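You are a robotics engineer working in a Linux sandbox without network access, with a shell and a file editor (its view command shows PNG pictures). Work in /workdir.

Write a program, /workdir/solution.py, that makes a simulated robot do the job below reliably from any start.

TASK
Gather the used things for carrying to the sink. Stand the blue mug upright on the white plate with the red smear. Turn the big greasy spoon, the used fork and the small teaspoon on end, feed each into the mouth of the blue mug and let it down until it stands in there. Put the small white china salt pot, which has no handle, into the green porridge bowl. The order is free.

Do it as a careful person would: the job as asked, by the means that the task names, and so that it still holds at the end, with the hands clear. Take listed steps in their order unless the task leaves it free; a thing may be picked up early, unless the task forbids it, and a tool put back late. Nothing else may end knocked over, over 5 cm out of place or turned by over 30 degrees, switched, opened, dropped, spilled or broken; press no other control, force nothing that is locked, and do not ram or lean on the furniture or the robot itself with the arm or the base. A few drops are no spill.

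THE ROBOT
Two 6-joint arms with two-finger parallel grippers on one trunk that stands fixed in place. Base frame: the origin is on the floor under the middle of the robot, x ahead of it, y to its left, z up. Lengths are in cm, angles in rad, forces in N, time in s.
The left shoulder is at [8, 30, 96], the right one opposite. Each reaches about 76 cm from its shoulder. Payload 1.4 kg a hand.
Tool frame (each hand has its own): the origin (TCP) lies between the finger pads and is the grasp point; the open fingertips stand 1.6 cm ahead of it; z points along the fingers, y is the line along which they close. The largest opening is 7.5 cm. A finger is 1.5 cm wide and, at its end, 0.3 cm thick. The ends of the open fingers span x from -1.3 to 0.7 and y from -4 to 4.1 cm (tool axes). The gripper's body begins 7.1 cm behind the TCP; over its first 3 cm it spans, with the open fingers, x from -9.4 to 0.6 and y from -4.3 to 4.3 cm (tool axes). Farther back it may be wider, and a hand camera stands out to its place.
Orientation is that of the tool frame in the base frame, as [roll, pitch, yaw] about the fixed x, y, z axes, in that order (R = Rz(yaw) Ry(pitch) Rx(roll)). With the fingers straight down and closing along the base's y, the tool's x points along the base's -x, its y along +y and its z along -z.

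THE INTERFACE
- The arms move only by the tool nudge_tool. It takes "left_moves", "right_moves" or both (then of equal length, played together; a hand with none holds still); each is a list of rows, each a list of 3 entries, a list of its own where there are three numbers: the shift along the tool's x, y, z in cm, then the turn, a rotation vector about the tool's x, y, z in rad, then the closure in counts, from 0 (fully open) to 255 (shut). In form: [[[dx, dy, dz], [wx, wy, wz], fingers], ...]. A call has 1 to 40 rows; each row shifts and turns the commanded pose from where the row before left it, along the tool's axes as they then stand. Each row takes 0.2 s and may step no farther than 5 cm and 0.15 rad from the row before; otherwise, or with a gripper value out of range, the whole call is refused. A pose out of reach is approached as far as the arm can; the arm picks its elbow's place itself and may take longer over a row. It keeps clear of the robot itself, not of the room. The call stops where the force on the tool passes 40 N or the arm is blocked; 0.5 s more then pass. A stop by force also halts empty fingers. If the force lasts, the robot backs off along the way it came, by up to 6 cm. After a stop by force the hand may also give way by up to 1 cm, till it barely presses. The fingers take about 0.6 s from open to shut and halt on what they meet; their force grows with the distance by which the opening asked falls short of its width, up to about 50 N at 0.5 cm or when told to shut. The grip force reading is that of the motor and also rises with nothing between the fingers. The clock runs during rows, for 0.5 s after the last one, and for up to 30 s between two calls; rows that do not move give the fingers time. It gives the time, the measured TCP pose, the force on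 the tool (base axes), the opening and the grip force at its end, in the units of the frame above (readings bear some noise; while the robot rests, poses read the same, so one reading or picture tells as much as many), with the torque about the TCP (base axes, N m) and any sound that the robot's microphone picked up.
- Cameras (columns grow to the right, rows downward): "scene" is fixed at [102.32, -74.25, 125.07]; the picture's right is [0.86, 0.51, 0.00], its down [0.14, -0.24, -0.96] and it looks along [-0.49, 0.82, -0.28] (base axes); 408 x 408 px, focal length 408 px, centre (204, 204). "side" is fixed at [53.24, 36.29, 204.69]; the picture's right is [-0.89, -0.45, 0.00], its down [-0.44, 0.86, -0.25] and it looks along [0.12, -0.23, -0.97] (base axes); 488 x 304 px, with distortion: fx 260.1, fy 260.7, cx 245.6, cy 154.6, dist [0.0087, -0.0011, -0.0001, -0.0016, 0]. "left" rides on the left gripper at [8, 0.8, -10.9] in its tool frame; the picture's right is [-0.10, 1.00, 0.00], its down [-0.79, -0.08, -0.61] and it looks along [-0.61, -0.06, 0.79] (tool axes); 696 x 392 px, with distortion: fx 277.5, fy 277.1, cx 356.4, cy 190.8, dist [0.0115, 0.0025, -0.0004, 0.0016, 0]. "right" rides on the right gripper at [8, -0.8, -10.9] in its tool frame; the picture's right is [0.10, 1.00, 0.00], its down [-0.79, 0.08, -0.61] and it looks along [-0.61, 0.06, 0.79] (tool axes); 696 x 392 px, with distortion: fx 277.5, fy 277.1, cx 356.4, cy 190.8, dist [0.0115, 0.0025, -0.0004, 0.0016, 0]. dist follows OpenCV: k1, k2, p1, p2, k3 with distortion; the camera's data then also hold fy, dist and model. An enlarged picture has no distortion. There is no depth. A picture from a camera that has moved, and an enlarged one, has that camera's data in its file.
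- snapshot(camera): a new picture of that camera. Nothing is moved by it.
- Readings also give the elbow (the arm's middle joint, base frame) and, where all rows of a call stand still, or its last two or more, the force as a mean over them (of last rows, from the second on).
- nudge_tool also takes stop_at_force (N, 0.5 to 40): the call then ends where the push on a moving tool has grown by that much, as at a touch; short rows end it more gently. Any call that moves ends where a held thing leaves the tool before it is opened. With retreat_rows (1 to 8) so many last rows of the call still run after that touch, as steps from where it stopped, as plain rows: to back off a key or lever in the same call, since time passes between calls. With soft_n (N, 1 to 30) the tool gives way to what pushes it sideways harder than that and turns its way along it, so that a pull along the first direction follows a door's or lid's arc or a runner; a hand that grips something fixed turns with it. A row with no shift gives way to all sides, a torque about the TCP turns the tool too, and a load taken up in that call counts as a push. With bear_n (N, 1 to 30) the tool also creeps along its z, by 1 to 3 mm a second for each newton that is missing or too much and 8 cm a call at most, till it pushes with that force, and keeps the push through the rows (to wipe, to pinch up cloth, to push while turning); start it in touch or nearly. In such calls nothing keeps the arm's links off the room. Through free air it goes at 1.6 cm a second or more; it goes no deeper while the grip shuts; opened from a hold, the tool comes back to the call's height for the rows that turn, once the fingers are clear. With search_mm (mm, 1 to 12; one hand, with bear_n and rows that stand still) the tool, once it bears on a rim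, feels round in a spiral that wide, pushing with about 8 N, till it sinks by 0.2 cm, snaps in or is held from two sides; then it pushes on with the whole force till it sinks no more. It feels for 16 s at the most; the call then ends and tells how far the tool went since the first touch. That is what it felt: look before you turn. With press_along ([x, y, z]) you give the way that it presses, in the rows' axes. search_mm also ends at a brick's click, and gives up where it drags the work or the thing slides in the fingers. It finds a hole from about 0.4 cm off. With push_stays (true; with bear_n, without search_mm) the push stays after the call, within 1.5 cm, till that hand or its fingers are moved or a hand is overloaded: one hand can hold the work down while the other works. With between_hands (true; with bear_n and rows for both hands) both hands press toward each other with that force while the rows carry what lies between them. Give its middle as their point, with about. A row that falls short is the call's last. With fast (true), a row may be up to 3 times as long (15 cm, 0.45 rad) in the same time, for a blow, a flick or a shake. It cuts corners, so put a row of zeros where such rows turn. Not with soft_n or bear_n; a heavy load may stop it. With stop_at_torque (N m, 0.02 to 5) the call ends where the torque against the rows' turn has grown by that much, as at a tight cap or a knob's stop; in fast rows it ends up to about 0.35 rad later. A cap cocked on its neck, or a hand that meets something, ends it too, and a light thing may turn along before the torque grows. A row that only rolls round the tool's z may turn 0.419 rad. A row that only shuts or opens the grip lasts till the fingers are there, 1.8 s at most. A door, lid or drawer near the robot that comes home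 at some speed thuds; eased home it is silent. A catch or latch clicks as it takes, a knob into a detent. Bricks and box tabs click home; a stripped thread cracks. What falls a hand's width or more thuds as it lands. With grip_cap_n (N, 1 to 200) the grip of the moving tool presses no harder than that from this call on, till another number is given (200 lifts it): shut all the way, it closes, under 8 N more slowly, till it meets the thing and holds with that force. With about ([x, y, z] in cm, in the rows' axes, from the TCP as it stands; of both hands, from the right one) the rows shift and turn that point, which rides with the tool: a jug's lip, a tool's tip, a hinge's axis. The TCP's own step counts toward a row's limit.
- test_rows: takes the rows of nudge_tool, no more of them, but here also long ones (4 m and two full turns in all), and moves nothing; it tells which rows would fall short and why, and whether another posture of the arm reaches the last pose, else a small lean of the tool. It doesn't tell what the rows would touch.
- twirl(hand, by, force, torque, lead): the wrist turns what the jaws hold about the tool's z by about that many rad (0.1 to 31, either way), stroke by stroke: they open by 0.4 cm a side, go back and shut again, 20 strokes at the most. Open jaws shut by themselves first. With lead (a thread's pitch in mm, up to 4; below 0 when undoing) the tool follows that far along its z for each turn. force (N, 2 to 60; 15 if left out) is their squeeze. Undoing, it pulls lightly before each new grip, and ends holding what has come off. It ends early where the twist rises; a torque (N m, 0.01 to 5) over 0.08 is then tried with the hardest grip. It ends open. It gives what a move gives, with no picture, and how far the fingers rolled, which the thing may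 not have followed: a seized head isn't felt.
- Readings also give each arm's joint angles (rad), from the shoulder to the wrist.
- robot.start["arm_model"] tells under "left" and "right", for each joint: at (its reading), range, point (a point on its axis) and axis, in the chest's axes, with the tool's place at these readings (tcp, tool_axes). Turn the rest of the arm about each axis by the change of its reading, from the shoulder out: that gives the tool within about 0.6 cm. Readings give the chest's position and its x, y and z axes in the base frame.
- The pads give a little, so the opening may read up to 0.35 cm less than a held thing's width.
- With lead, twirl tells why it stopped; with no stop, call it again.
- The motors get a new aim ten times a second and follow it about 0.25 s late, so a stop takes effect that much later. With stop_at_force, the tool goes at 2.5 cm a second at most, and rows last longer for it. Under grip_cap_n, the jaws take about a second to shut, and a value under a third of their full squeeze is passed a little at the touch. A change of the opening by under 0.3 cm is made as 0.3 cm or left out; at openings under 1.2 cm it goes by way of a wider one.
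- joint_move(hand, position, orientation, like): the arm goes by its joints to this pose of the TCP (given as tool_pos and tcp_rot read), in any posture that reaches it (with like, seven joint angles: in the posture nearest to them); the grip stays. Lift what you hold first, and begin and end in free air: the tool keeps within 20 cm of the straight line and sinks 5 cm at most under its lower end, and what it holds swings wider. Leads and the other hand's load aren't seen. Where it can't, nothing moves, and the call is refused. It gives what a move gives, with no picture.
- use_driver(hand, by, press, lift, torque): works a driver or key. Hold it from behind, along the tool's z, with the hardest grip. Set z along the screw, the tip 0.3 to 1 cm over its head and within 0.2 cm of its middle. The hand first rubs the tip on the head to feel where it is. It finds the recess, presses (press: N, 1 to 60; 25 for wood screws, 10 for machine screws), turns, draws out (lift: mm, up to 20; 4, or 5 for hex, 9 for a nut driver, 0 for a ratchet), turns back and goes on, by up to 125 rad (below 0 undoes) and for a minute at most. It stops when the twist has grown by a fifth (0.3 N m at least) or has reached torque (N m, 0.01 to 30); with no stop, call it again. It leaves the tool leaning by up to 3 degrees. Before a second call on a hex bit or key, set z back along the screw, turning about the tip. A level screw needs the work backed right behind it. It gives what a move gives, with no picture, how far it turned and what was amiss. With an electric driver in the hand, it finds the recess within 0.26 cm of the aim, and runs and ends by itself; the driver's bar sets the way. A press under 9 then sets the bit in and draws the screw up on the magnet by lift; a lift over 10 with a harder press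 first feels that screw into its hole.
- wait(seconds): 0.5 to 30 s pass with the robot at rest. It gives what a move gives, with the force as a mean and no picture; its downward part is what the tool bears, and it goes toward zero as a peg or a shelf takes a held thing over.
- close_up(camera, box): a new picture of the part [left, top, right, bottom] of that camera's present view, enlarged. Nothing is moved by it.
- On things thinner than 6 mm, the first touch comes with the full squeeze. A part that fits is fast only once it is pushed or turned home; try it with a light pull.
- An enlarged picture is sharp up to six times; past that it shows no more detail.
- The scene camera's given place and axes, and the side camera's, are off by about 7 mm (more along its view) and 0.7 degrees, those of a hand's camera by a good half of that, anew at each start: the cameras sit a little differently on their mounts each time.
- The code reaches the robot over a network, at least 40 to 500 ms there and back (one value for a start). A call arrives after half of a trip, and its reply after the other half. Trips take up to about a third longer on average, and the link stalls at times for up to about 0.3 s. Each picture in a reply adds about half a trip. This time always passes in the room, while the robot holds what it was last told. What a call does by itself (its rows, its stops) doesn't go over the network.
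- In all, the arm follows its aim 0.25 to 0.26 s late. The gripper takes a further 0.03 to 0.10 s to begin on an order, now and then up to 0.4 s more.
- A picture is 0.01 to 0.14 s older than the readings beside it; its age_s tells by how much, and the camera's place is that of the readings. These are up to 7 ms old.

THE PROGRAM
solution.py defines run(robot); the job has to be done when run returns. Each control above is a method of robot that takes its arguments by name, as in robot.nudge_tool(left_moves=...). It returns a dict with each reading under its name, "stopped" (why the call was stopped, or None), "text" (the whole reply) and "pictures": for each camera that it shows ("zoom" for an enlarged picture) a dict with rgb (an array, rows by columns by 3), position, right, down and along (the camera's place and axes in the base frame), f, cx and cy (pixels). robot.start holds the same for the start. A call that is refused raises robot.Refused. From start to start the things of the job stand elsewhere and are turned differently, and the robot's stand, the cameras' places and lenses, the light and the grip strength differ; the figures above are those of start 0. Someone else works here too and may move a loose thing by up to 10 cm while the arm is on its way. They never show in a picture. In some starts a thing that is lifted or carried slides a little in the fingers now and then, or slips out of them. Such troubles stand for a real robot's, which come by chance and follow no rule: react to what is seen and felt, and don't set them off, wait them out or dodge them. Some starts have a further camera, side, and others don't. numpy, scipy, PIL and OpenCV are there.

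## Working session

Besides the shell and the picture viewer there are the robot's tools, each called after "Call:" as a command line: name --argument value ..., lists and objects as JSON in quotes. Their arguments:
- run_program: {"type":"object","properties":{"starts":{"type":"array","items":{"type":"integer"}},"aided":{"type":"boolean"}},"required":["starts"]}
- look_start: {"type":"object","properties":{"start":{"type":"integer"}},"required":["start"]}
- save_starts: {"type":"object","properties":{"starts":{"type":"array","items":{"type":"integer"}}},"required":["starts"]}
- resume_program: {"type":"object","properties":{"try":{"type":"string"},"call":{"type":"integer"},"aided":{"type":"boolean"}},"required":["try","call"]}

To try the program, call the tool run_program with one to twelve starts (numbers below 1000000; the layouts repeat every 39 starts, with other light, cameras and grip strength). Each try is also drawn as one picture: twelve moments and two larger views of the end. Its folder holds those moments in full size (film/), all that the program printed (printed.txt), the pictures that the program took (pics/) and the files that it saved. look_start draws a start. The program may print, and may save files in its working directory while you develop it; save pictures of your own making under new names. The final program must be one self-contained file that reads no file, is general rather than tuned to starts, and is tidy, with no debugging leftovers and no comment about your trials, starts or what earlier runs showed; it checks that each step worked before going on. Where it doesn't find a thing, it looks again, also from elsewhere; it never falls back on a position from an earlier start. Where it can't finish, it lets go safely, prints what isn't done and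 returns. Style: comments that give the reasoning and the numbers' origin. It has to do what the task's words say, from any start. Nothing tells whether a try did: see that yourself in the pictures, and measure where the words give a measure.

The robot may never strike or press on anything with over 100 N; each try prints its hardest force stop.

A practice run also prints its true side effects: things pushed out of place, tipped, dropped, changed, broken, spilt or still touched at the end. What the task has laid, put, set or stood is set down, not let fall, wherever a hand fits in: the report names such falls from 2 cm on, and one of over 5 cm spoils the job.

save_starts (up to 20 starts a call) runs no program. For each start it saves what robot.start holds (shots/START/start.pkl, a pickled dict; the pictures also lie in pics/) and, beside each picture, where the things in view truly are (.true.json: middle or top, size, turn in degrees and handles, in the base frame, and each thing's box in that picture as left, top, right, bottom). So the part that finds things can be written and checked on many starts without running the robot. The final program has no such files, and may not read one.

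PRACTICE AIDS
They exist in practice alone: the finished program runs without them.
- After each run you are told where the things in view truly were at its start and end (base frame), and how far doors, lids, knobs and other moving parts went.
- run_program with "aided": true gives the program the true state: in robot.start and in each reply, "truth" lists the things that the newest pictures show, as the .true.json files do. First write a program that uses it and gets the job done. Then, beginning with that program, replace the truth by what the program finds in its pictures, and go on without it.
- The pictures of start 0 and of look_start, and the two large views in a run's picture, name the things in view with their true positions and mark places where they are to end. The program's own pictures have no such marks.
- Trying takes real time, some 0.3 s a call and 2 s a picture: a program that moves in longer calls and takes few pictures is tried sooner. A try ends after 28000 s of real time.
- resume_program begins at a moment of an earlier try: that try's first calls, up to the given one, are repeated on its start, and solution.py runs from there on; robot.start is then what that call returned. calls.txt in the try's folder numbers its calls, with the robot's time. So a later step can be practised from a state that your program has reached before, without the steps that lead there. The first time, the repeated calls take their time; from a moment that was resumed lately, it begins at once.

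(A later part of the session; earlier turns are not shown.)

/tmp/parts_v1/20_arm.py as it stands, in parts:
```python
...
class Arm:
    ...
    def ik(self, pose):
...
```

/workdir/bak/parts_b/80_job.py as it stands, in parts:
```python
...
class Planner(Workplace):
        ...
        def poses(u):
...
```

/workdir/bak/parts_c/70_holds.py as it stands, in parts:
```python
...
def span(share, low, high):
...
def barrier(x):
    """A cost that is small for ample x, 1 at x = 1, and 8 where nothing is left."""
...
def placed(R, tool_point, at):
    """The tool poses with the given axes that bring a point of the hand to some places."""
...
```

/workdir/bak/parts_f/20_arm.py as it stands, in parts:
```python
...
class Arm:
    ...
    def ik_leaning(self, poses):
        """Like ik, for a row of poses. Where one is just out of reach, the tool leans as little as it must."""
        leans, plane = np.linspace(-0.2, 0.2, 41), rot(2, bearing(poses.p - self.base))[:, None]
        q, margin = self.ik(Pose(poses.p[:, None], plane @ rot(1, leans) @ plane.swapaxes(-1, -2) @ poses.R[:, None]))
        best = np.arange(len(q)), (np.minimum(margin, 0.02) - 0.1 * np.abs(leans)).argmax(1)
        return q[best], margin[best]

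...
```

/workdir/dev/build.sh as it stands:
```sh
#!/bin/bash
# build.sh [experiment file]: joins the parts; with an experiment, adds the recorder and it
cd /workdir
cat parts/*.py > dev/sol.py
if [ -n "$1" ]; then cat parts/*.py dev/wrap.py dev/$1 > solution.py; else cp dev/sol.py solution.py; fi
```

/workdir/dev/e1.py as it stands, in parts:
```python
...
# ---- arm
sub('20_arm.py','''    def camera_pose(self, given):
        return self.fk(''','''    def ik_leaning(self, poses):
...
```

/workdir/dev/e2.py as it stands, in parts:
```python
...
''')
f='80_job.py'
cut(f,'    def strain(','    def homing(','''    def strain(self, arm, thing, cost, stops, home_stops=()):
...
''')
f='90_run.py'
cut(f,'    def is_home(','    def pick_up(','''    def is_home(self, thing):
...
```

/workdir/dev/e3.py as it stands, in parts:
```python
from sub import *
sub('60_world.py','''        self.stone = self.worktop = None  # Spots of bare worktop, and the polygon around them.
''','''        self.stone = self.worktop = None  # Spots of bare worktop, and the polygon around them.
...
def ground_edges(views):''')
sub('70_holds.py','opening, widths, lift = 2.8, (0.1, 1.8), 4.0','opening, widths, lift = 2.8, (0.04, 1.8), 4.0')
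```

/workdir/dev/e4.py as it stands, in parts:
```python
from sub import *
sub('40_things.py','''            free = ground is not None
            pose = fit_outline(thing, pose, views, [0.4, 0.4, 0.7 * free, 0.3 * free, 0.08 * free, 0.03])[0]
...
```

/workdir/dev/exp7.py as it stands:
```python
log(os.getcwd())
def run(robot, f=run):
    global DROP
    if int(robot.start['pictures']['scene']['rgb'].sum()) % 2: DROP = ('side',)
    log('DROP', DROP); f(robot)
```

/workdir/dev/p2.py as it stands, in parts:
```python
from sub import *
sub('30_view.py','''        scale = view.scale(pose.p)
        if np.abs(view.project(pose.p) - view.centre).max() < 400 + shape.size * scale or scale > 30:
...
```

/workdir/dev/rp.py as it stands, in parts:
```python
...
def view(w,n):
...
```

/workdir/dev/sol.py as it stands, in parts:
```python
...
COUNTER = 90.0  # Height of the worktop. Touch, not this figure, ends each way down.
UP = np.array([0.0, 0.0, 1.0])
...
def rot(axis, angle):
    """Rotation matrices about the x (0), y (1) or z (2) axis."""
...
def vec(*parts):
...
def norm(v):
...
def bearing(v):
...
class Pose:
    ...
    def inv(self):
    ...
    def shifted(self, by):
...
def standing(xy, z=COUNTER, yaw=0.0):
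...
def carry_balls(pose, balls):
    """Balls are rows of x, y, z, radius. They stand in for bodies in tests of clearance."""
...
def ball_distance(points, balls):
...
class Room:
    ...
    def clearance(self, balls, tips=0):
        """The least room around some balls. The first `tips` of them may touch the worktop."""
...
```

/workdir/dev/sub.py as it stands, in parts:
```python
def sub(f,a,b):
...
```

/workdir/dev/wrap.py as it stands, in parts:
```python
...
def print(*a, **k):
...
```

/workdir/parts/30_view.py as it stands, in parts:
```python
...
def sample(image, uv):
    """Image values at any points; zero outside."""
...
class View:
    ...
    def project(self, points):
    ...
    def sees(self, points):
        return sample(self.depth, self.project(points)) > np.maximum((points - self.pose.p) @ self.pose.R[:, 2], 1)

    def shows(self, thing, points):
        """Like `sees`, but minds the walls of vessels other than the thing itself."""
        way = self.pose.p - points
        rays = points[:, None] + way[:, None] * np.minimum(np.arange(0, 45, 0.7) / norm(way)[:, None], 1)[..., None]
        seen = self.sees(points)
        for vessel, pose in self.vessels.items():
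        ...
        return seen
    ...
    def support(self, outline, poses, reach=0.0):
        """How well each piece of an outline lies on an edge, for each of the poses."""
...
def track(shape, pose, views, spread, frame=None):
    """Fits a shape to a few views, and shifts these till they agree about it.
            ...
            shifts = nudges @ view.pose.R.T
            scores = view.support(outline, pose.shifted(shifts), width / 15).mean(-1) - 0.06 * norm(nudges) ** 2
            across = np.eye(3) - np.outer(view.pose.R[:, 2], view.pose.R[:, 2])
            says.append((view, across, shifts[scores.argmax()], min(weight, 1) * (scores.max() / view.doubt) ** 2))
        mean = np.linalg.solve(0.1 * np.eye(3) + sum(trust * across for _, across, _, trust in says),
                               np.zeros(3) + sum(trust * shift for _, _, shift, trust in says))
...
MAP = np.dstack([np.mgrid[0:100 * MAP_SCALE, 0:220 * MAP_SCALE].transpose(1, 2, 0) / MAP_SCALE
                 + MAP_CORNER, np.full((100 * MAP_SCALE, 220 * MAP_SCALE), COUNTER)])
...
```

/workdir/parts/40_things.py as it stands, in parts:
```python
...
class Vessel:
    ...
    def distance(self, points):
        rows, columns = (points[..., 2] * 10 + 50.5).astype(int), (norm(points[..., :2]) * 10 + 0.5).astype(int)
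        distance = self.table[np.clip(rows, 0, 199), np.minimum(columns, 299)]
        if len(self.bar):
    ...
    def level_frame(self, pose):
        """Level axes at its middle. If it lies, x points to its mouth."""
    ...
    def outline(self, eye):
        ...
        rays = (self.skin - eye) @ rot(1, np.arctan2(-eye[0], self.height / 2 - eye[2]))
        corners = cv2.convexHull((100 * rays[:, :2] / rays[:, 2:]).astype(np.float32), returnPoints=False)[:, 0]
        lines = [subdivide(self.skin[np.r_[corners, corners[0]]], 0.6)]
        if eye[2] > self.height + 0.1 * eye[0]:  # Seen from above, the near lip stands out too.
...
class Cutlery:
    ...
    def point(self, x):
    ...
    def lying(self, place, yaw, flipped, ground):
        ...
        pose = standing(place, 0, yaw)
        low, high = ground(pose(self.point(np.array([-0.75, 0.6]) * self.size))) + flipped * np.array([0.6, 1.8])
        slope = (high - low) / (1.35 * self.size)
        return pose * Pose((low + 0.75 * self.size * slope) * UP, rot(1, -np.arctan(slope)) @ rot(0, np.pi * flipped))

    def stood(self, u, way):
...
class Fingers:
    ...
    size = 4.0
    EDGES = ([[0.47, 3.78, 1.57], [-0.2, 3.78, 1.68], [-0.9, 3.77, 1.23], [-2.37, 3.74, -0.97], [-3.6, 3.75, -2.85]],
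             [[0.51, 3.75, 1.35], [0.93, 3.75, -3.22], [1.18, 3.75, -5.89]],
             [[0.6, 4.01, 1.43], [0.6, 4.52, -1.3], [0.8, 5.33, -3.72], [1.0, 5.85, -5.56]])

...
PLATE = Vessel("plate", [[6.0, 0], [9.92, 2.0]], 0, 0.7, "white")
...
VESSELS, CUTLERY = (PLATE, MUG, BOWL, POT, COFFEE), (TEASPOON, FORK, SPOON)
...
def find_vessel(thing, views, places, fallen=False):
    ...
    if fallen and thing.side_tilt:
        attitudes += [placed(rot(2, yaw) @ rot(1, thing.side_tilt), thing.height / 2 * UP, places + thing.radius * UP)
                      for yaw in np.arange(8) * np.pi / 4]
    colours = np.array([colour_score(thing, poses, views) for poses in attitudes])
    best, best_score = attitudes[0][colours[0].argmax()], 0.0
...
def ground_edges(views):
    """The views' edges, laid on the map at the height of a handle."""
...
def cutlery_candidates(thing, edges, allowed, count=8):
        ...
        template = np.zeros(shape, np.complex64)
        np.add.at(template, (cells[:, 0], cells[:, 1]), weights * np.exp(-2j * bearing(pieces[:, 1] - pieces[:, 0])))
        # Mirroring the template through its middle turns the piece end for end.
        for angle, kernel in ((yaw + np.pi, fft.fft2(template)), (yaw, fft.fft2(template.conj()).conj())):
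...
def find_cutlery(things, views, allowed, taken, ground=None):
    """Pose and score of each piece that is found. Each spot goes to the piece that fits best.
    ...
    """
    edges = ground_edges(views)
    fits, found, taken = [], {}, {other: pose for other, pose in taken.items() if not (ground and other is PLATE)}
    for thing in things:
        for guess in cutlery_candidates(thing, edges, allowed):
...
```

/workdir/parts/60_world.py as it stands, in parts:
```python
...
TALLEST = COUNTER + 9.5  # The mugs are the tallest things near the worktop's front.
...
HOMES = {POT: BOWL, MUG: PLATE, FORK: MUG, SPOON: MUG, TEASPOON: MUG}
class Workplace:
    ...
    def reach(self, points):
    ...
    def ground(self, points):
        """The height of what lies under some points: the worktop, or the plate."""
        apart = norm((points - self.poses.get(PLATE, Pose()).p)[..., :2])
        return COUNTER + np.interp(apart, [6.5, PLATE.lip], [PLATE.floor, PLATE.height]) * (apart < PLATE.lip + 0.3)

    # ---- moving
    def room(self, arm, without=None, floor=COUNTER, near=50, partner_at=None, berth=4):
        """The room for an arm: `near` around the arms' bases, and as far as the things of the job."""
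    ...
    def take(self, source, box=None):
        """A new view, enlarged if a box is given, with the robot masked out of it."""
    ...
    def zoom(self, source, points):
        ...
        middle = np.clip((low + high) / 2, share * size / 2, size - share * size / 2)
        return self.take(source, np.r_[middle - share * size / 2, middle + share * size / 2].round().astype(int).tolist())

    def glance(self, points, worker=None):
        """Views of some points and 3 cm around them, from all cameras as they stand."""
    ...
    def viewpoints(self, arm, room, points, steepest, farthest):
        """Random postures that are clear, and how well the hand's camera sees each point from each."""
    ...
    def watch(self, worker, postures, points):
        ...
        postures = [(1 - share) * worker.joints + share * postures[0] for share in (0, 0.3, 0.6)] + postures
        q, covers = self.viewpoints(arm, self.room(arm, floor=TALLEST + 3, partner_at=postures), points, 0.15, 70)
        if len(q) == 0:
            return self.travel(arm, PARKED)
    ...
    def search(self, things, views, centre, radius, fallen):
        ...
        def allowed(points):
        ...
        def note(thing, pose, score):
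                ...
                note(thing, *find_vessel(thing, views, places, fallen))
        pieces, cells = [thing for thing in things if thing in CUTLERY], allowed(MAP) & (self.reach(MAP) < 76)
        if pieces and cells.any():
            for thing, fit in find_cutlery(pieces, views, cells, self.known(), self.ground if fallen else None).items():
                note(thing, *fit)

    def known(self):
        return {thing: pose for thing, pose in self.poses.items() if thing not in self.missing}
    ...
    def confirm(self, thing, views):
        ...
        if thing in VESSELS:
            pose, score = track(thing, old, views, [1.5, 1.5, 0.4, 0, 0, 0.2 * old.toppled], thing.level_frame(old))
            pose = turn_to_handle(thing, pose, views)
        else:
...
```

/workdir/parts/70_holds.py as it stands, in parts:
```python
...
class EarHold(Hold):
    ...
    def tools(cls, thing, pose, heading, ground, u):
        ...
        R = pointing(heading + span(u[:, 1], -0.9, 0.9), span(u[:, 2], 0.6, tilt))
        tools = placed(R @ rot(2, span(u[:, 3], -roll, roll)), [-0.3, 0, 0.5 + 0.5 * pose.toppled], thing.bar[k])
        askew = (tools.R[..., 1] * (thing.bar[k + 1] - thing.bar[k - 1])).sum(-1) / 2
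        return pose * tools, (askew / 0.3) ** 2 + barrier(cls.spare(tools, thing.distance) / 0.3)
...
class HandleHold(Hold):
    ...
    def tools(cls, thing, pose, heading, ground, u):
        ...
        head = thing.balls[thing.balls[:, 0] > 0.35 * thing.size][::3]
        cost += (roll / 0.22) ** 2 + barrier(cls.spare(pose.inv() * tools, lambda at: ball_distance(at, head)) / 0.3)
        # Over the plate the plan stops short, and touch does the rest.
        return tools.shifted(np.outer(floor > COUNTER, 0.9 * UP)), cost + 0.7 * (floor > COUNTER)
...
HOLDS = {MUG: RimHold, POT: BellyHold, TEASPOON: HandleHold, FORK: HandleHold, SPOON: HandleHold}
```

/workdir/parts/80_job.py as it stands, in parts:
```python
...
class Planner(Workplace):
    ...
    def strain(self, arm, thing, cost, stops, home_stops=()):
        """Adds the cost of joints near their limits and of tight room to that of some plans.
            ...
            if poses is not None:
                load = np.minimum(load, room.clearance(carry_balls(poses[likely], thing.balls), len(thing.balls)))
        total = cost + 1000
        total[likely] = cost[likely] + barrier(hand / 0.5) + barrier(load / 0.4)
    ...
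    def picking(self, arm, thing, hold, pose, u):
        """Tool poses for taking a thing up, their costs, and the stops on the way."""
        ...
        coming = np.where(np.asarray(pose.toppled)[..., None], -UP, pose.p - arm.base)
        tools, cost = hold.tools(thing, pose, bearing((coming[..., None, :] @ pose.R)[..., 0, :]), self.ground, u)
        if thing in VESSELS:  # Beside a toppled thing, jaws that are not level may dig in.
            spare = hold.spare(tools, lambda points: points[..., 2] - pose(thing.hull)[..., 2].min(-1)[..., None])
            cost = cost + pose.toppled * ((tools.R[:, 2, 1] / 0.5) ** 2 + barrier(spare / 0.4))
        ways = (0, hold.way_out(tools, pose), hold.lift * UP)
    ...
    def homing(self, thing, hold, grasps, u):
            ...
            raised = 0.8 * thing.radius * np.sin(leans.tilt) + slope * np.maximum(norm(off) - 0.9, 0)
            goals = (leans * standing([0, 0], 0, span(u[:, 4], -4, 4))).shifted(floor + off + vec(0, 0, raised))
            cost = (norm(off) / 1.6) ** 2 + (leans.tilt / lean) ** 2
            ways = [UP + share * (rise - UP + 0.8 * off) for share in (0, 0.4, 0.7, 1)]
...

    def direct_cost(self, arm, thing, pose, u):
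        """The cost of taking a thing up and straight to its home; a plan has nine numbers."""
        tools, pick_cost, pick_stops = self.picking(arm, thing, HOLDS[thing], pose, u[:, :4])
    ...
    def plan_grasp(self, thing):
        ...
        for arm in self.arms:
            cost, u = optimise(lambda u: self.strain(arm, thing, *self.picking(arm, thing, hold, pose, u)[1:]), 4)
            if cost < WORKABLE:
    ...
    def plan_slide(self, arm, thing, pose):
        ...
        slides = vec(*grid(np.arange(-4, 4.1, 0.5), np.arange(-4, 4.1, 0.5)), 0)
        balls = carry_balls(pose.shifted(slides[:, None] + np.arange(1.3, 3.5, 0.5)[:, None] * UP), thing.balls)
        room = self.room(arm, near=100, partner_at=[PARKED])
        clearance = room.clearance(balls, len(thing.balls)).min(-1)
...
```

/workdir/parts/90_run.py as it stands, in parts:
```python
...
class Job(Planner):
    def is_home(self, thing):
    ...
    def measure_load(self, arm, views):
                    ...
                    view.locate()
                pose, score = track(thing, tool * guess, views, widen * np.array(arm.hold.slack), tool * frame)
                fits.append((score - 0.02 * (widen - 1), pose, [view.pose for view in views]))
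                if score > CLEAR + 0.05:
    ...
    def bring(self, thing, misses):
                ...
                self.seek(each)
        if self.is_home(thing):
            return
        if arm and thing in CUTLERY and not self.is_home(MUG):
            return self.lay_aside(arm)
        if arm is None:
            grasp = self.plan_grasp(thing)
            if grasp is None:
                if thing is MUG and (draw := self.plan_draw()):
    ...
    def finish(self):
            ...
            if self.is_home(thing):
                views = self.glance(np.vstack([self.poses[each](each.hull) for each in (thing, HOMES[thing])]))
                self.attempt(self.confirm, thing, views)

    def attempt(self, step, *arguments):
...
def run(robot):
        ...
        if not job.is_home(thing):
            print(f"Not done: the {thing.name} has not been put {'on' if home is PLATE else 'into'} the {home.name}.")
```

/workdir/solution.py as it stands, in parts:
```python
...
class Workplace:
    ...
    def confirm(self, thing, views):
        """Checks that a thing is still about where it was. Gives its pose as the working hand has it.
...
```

```bash
cd /workdir/dev; cat sub.py; cat > tidy1.py <<'EOF'
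from sub import *
sub('20_arm.py','''"""Like ik, for a row of poses. Where one is just out of reach, the tool leans as little as it must."""''',
 '''"""Like ik, for a row of poses. If one is just out of reach, the tool leans as little as it must."""''')
sub('20_arm.py','''        q, margin = self.ik(Pose(poses.p[:, None], plane @ rot(1, leans) @ plane.swapaxes(-1, -2) @ poses.R[:, None]))
''','''        turns = plane @ rot(1, leans) @ plane.swapaxes(-1, -2)
        q, margin = self.ik(Pose(poses.p[:, None], turns @ poses.R[:, None]))
''')
sub('30_view.py','''        return sample(self.depth, self.project(points)) > np.maximum((points - self.pose.p) @ self.pose.R[:, 2], 1)
''','''        depth = (points - self.pose.p) @ self.pose.R[:, 2]
        return sample(self.depth, self.project(points)) > np.maximum(depth, 1)
''')
sub('30_view.py','''        rays = points[:, None] + way[:, None] * np.minimum(np.arange(0, 45, 0.7) / norm(way)[:, None], 1)[..., None]
''','''        shares = np.minimum(np.arange(0, 45, 0.7) / norm(way)[:, None], 1)
        rays = points[:, None] + way[:, None] * shares[..., None]
''')
sub('30_view.py','''            scores = view.support(outline, pose.shifted(shifts), width / 15).mean(-1) - 0.06 * norm(nudges) ** 2
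''','''            scores = view.support(outline, pose.shifted(shifts), width / 15).mean(-1)
            scores = scores - 0.06 * norm(nudges) ** 2
''')
sub('30_view.py','''            says.append((view, across, shifts[scores.argmax()], min(weight, 1) * (scores.max() / view.doubt) ** 2))
''','''            trust = min(weight, 1) * (scores.max() / view.doubt) ** 2
            says.append((view, across, shifts[scores.argmax()], trust))
''')
sub('40_things.py','''        rows, columns = (points[..., 2] * 10 + 50.5).astype(int), (norm(points[..., :2]) * 10 + 0.5).astype(int)
''','''        rows = (points[..., 2] * 10 + 50.5).astype(int)
        columns = (norm(points[..., :2]) * 10 + 0.5).astype(int)
''')
sub('40_things.py','''        corners = cv2.convexHull((100 * rays[:, :2] / rays[:, 2:]).astype(np.float32), returnPoints=False)[:, 0]
''','''        flat = (100 * rays[:, :2] / rays[:, 2:]).astype(np.float32)
        corners = cv2.convexHull(flat, returnPoints=False)[:, 0]
''')
sub('40_things.py','''        low, high = ground(pose(self.point(np.array([-0.75, 0.6]) * self.size))) + flipped * np.array([0.6, 1.8])
''','''        feet = pose(self.point(np.array([-0.75, 0.6]) * self.size))
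        low, high = ground(feet) + flipped * np.array([0.6, 1.8])
''')
sub('40_things.py','''        return pose * Pose((low + 0.75 * self.size * slope) * UP, rot(1, -np.arctan(slope)) @ rot(0, np.pi * flipped))
''','''        R = rot(1, -np.arctan(slope)) @ rot(0, np.pi * flipped)
        return pose * Pose((low + 0.75 * self.size * slope) * UP, R)
''')
sub('40_things.py','''    EDGES = ([[0.47, 3.78, 1.57], [-0.2, 3.78, 1.68], [-0.9, 3.77, 1.23], [-2.37, 3.74, -0.97], [-3.6, 3.75, -2.85]],
''','''    EDGES = ([[0.47, 3.78, 1.57], [-0.2, 3.78, 1.68], [-0.9, 3.77, 1.23], [-2.37, 3.74, -0.97],
              [-3.6, 3.75, -2.85]],
''')
sub('40_things.py','''        attitudes += [placed(rot(2, yaw) @ rot(1, thing.side_tilt), thing.height / 2 * UP, places + thing.radius * UP)
                      for yaw in np.arange(8) * np.pi / 4]
''','''        attitudes += [placed(rot(2, yaw) @ rot(1, thing.side_tilt), thing.height / 2 * UP,
                             places + thing.radius * UP) for yaw in np.arange(8) * np.pi / 4]
''')
sub('40_things.py','''        np.add.at(template, (cells[:, 0], cells[:, 1]), weights * np.exp(-2j * bearing(pieces[:, 1] - pieces[:, 0])))
''','''        ways = bearing(pieces[:, 1] - pieces[:, 0])
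        np.add.at(template, (cells[:, 0], cells[:, 1]), weights * np.exp(-2j * ways))
''')
sub('40_things.py','''    edges = ground_edges(views)
    fits, found, taken = [], {}, {other: pose for other, pose in taken.items() if not (ground and other is PLATE)}
''','''    edges, fits, found = ground_edges(views), [], {}
    taken = {other: pose for other, pose in taken.items() if not (ground and other is PLATE)}
''')
sub('60_world.py','''        return COUNTER + np.interp(apart, [6.5, PLATE.lip], [PLATE.floor, PLATE.height]) * (apart < PLATE.lip + 0.3)
''','''        on_plate = np.interp(apart, [6.5, PLATE.lip], [PLATE.floor, PLATE.height])
        return COUNTER + on_plate * (apart < PLATE.lip + 0.3)
''')
sub('60_world.py','''        return self.take(source, np.r_[middle - share * size / 2, middle + share * size / 2].round().astype(int).tolist())
''','''        box = np.r_[middle - share * size / 2, middle + share * size / 2]
        return self.take(source, box.round().astype(int).tolist())
''')
sub('60_world.py','''        q, covers = self.viewpoints(arm, self.room(arm, floor=TALLEST + 3, partner_at=postures), points, 0.15, 70)
''','''        room = self.room(arm, floor=TALLEST + 3, partner_at=postures)
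        q, covers = self.viewpoints(arm, room, points, 0.15, 70)
''')
sub('60_world.py','''        pieces, cells = [thing for thing in things if thing in CUTLERY], allowed(MAP) & (self.reach(MAP) < 76)
        if pieces and cells.any():
            for thing, fit in find_cutlery(pieces, views, cells, self.known(), self.ground if fallen else None).items():
                note(thing, *fit)
''','''        pieces, cells = [thing for thing in things if thing in CUTLERY], allowed(MAP) & (self.reach(MAP) < 76)
        if pieces and cells.any():
            found = find_cutlery(pieces, views, cells, self.known(), self.ground if fallen else None)
            for thing, fit in found.items():
                note(thing, *fit)
''')
sub('60_world.py','''            pose, score = track(thing, old, views, [1.5, 1.5, 0.4, 0, 0, 0.2 * old.toppled], thing.level_frame(old))
''','''            spread = [1.5, 1.5, 0.4, 0, 0, 0.2 * old.toppled]
            pose, score = track(thing, old, views, spread, thing.level_frame(old))
''')
sub('70_holds.py','''        tools = placed(R @ rot(2, span(u[:, 3], -roll, roll)), [-0.3, 0, 0.5 + 0.5 * pose.toppled], thing.bar[k])
''','''        R = R @ rot(2, span(u[:, 3], -roll, roll))
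        tools = placed(R, [-0.3, 0, 0.5 + 0.5 * pose.toppled], thing.bar[k])
''')
sub('70_holds.py','''        cost += (roll / 0.22) ** 2 + barrier(cls.spare(pose.inv() * tools, lambda at: ball_distance(at, head)) / 0.3)
''','''        spare = cls.spare(pose.inv() * tools, lambda points: ball_distance(points, head))
        cost += (roll / 0.22) ** 2 + barrier(spare / 0.3)
''')
sub('80_job.py','''                load = np.minimum(load, room.clearance(carry_balls(poses[likely], thing.balls), len(thing.balls)))
''','''                balls = carry_balls(poses[likely], thing.balls)
                load = np.minimum(load, room.clearance(balls, len(thing.balls)))
''')
sub('80_job.py','''        tools, cost = hold.tools(thing, pose, bearing((coming[..., None, :] @ pose.R)[..., 0, :]), self.ground, u)
''','''        heading = bearing((coming[..., None, :] @ pose.R)[..., 0, :])
        tools, cost = hold.tools(thing, pose, heading, self.ground, u)
''')
sub('80_job.py','''            spare = hold.spare(tools, lambda points: points[..., 2] - pose(thing.hull)[..., 2].min(-1)[..., None])
''','''            bottom = pose(thing.hull)[..., 2].min(-1)
            spare = hold.spare(tools, lambda points: points[..., 2] - bottom[..., None])
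''')
sub('80_job.py','''            goals = (leans * standing([0, 0], 0, span(u[:, 4], -4, 4))).shifted(floor + off + vec(0, 0, raised))
''','''            goals = Pose(floor + off + vec(0, 0, raised), leans.R @ rot(2, span(u[:, 4], -4, 4)))
''')
sub('80_job.py','''    def direct_cost(self, arm, thing, pose, u):
''','''    def picking_cost(self, arm, thing, pose, u):
        """The cost of just taking a thing up; a plan has four numbers."""
        return self.strain(arm, thing, *self.picking(arm, thing, HOLDS[thing], pose, u)[1:])

    def direct_cost(self, arm, thing, pose, u):
''')
sub('80_job.py','''lambda u: self.strain(arm, thing, *self.picking(arm, thing, hold, pose, u)[1:]), 4)''','''lambda u: self.picking_cost(arm, thing, pose, u), 4)''')
sub('80_job.py','''        balls = carry_balls(pose.shifted(slides[:, None] + np.arange(1.3, 3.5, 0.5)[:, None] * UP), thing.balls)
''','''        lifts = np.arange(1.3, 3.5, 0.5)[:, None] * UP
        balls = carry_balls(pose.shifted(slides[:, None] + lifts), thing.balls)
''')
sub('90_run.py','''                pose, score = track(thing, tool * guess, views, widen * np.array(arm.hold.slack), tool * frame)
''','''                spread = widen * np.array(arm.hold.slack)
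                pose, score = track(thing, tool * guess, views, spread, tool * frame)
''')
sub('90_run.py','''                views = self.glance(np.vstack([self.poses[each](each.hull) for each in (thing, HOMES[thing])]))
                self.attempt(self.confirm, thing, views)
''','''                points = np.vstack([self.poses[each](each.hull) for each in (thing, HOMES[thing])])
                self.attempt(self.confirm, thing, self.glance(points))
''')
sub('90_run.py','''            print(f"Not done: the {thing.name} has not been put {'on' if home is PLATE else 'into'} the {home.name}.")
''','''            where = "onto" if home is PLATE else "into"
            print(f"Not done: the {thing.name} has not been put {where} the {home.name}.")
''')
EOF
python3 tidy1.py; cd ..; grep -n '.\{111,\}' parts/*.py; cat dev/dry0.txt dev/dry1.txt | cut -c1-200 | tail -40
```

```text
def sub(f,a,b):
    f='/workdir/parts/'+f; s=open(f).read(); assert s.count(a)==1,(f,a,s.count(a)); open(f,'w').write(s.replace(a,b))

def cut(f,a,b,new):
    f='/workdir/parts/'+f; s=open(f).read(); assert s.count(a)==1,(a,s.count(a)); i=s.index(a); j=s.index(b,i) if b else len(s); open(f,'w').write(s[:i]+new+s[j:])
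30 OK  salt:lB t62 blue:rE t62 turn0 slide6 blue:rR t63 fork:lH t11 big :rH t8 teas:rH t17 | m0.06 rows 1074 {} 37s
```

```bash
cd /workdir/dev; cat > tidy2.py <<'EOF'
from sub import *
sub('90_run.py','''            if self.is_home(thing):
                points = np.vstack([self.poses[each](each.hull) for each in (thing, HOMES[thing])])
                self.attempt(self.confirm, thing, self.glance(points))
''','''            if self.is_home(thing):
                self.attempt(self.check_home, thing)

    def check_home(self, thing):
        points = np.vstack([self.poses[each](each.hull) for each in (thing, HOMES[thing])])
        self.confirm(thing, self.glance(points))
''')
EOF
python3 tidy2.py; ./build.sh; cat > unused.py <<'EOF'
import ast,re,collections
src=open('/workdir/solution.py').read(); t=ast.parse(src)
uses=collections.Counter()
for n in ast.walk(t):
    if isinstance(n,ast.Name) and isinstance(n.ctx,ast.Load): uses[n.id]+=1
    if isinstance(n,ast.Attribute) and isinstance(n.ctx,ast.Load): uses[n.attr]+=1
for n in ast.walk(t):
    if isinstance(n,(ast.FunctionDef,ast.ClassDef)) and not n.name.startswith('__') and not uses[n.name]: print('def',n.name)
    if isinstance(n,ast.Attribute) and isinstance(n.ctx,ast.Store) and not uses[n.attr]: print('attr',n.attr)
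    if isinstance(n,(ast.Import,ast.ImportFrom)):
        for a in n.names:
            if not uses[a.asname or a.name]: print('imp',a.name)
    if isinstance(n,ast.FunctionDef):
        loads={m.id for m in ast.walk(n) if isinstance(m,ast.Name) and isinstance(m.ctx,ast.Load)}
        for m in ast.walk(n):
            if isinstance(m,ast.Name) and isinstance(m.ctx,ast.Store) and m.id not in loads and m.id!='_': print('local',n.name,m.id,m.lineno)
        for a in n.args.args:
            if a.arg not in loads and a.arg not in('self','cls'): print('arg',n.name,a.arg,n.lineno)
for n in t.body:
    if isinstance(n,ast.Assign):
        for m in ast.walk(n):
            if isinstance(m,ast.Name) and isinstance(m.ctx,ast.Store) and not uses[m.id]: print('glob',m.id)
EOF
python3 unused.py; sleep 200; cat dry0.txt dry1.txt | cut -c1-200 | tail
```

```text
arg outline eye 922
arg seats thing 1626
arg seats gap 1626
arg tools ground 1644
arg way_out tools 1655
arg tools ground 1665
arg way_out poses 1676
arg tools ground 1697
arg way_out poses 1706
arg drawn inward 1710
arg drawn u 1710
arg tools thing 1725
arg tools ground 1725
arg way_out poses 1734
arg tools heading 1746
arg way_out poses 1765
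 0 OK  salt:lB t65 blue:rE t77 turn35 slide9 blue:rR t70 fork:lH t9 big :rH t15 aside0 big :rH t6 teas:rH t33 aside0 teas:rH t2 | m0.04 rows 1267 {'dish brush': -0.7} 73s
 3 OK  salt:lB t66 blue:rR t71 turn0 slide8 blue:rR t70 fork:lH t23 big :rH t13 teas:rH t10 | m0.02 rows 928 {'dish brush': -0.5} 44s
30 OK  salt:lB t62 blue:rE t62 turn0 slide6 blue:rR t63 fork:lH t11 big :rH t8 teas:rH t17 | m0.06 rows 1074 {} 37s
```

```bash
cd /workdir; ls runs | sed 's/.*start//' | sort -n | uniq | awk '{print $1%39}' | sort -n | uniq -c | tr '\n' ';'; echo; ls runs | tr '\n' ' '; echo; ls shots | tr '\n' ' '; dev/build.sh exp7.py; python3 -c "import ast;ast.parse(open('/workdir/solution.py').read())"; df -h /workdir | tail -1
```

```text
      2 0;      1 1;      1 2;      2 3;      1 4;      1 6;      2 7;      3 10;      2 11;      3 12;      2 13;      1 17;      1 18;      3 22;      1 24;      1 26;      1 29;      2 30;      1 32;      2 36;      3 38;
003_start1 004_start1 004_start13 005_start1 005_start24 006_start0 006_start22 006_start26 007_start0 007_start22 007_start26 008_start12 008_start26 008_start38 008_start4 008_start7 009_start26 010_start26 011_start26 011_start4 012_start41 012_start49 012_start50 012_start51 012_start61 012_start77 013_start51 014_start0 014_start10 014_start38 016_start100 016_start107 016_start108 016_start110 016_start114 016_start81 016_start84 016_start88 016_start89 016_start90 016_start91 016_start95 017_start100 017_start107 017_start116 017_start39 017_start42 017_start46 017_start57 017_start69 017_start75 017_start81 017_start88 017_start90 018_start42 019_start42 020_start42 021_start42 022_start116 023_start90 024_start90 025_start90 
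0 1 10 1000 11 12 123456 13 14 16 17 18 2 20 20011 21 22 23 24 25 26 27 2718 28 29 3 30 31 314 32 33 34 35 36 37 38 4 5 500001 5003 6 7 777777 8 9 99999 999998 /dev/vda        252G  7.6G   74G  10% /
```

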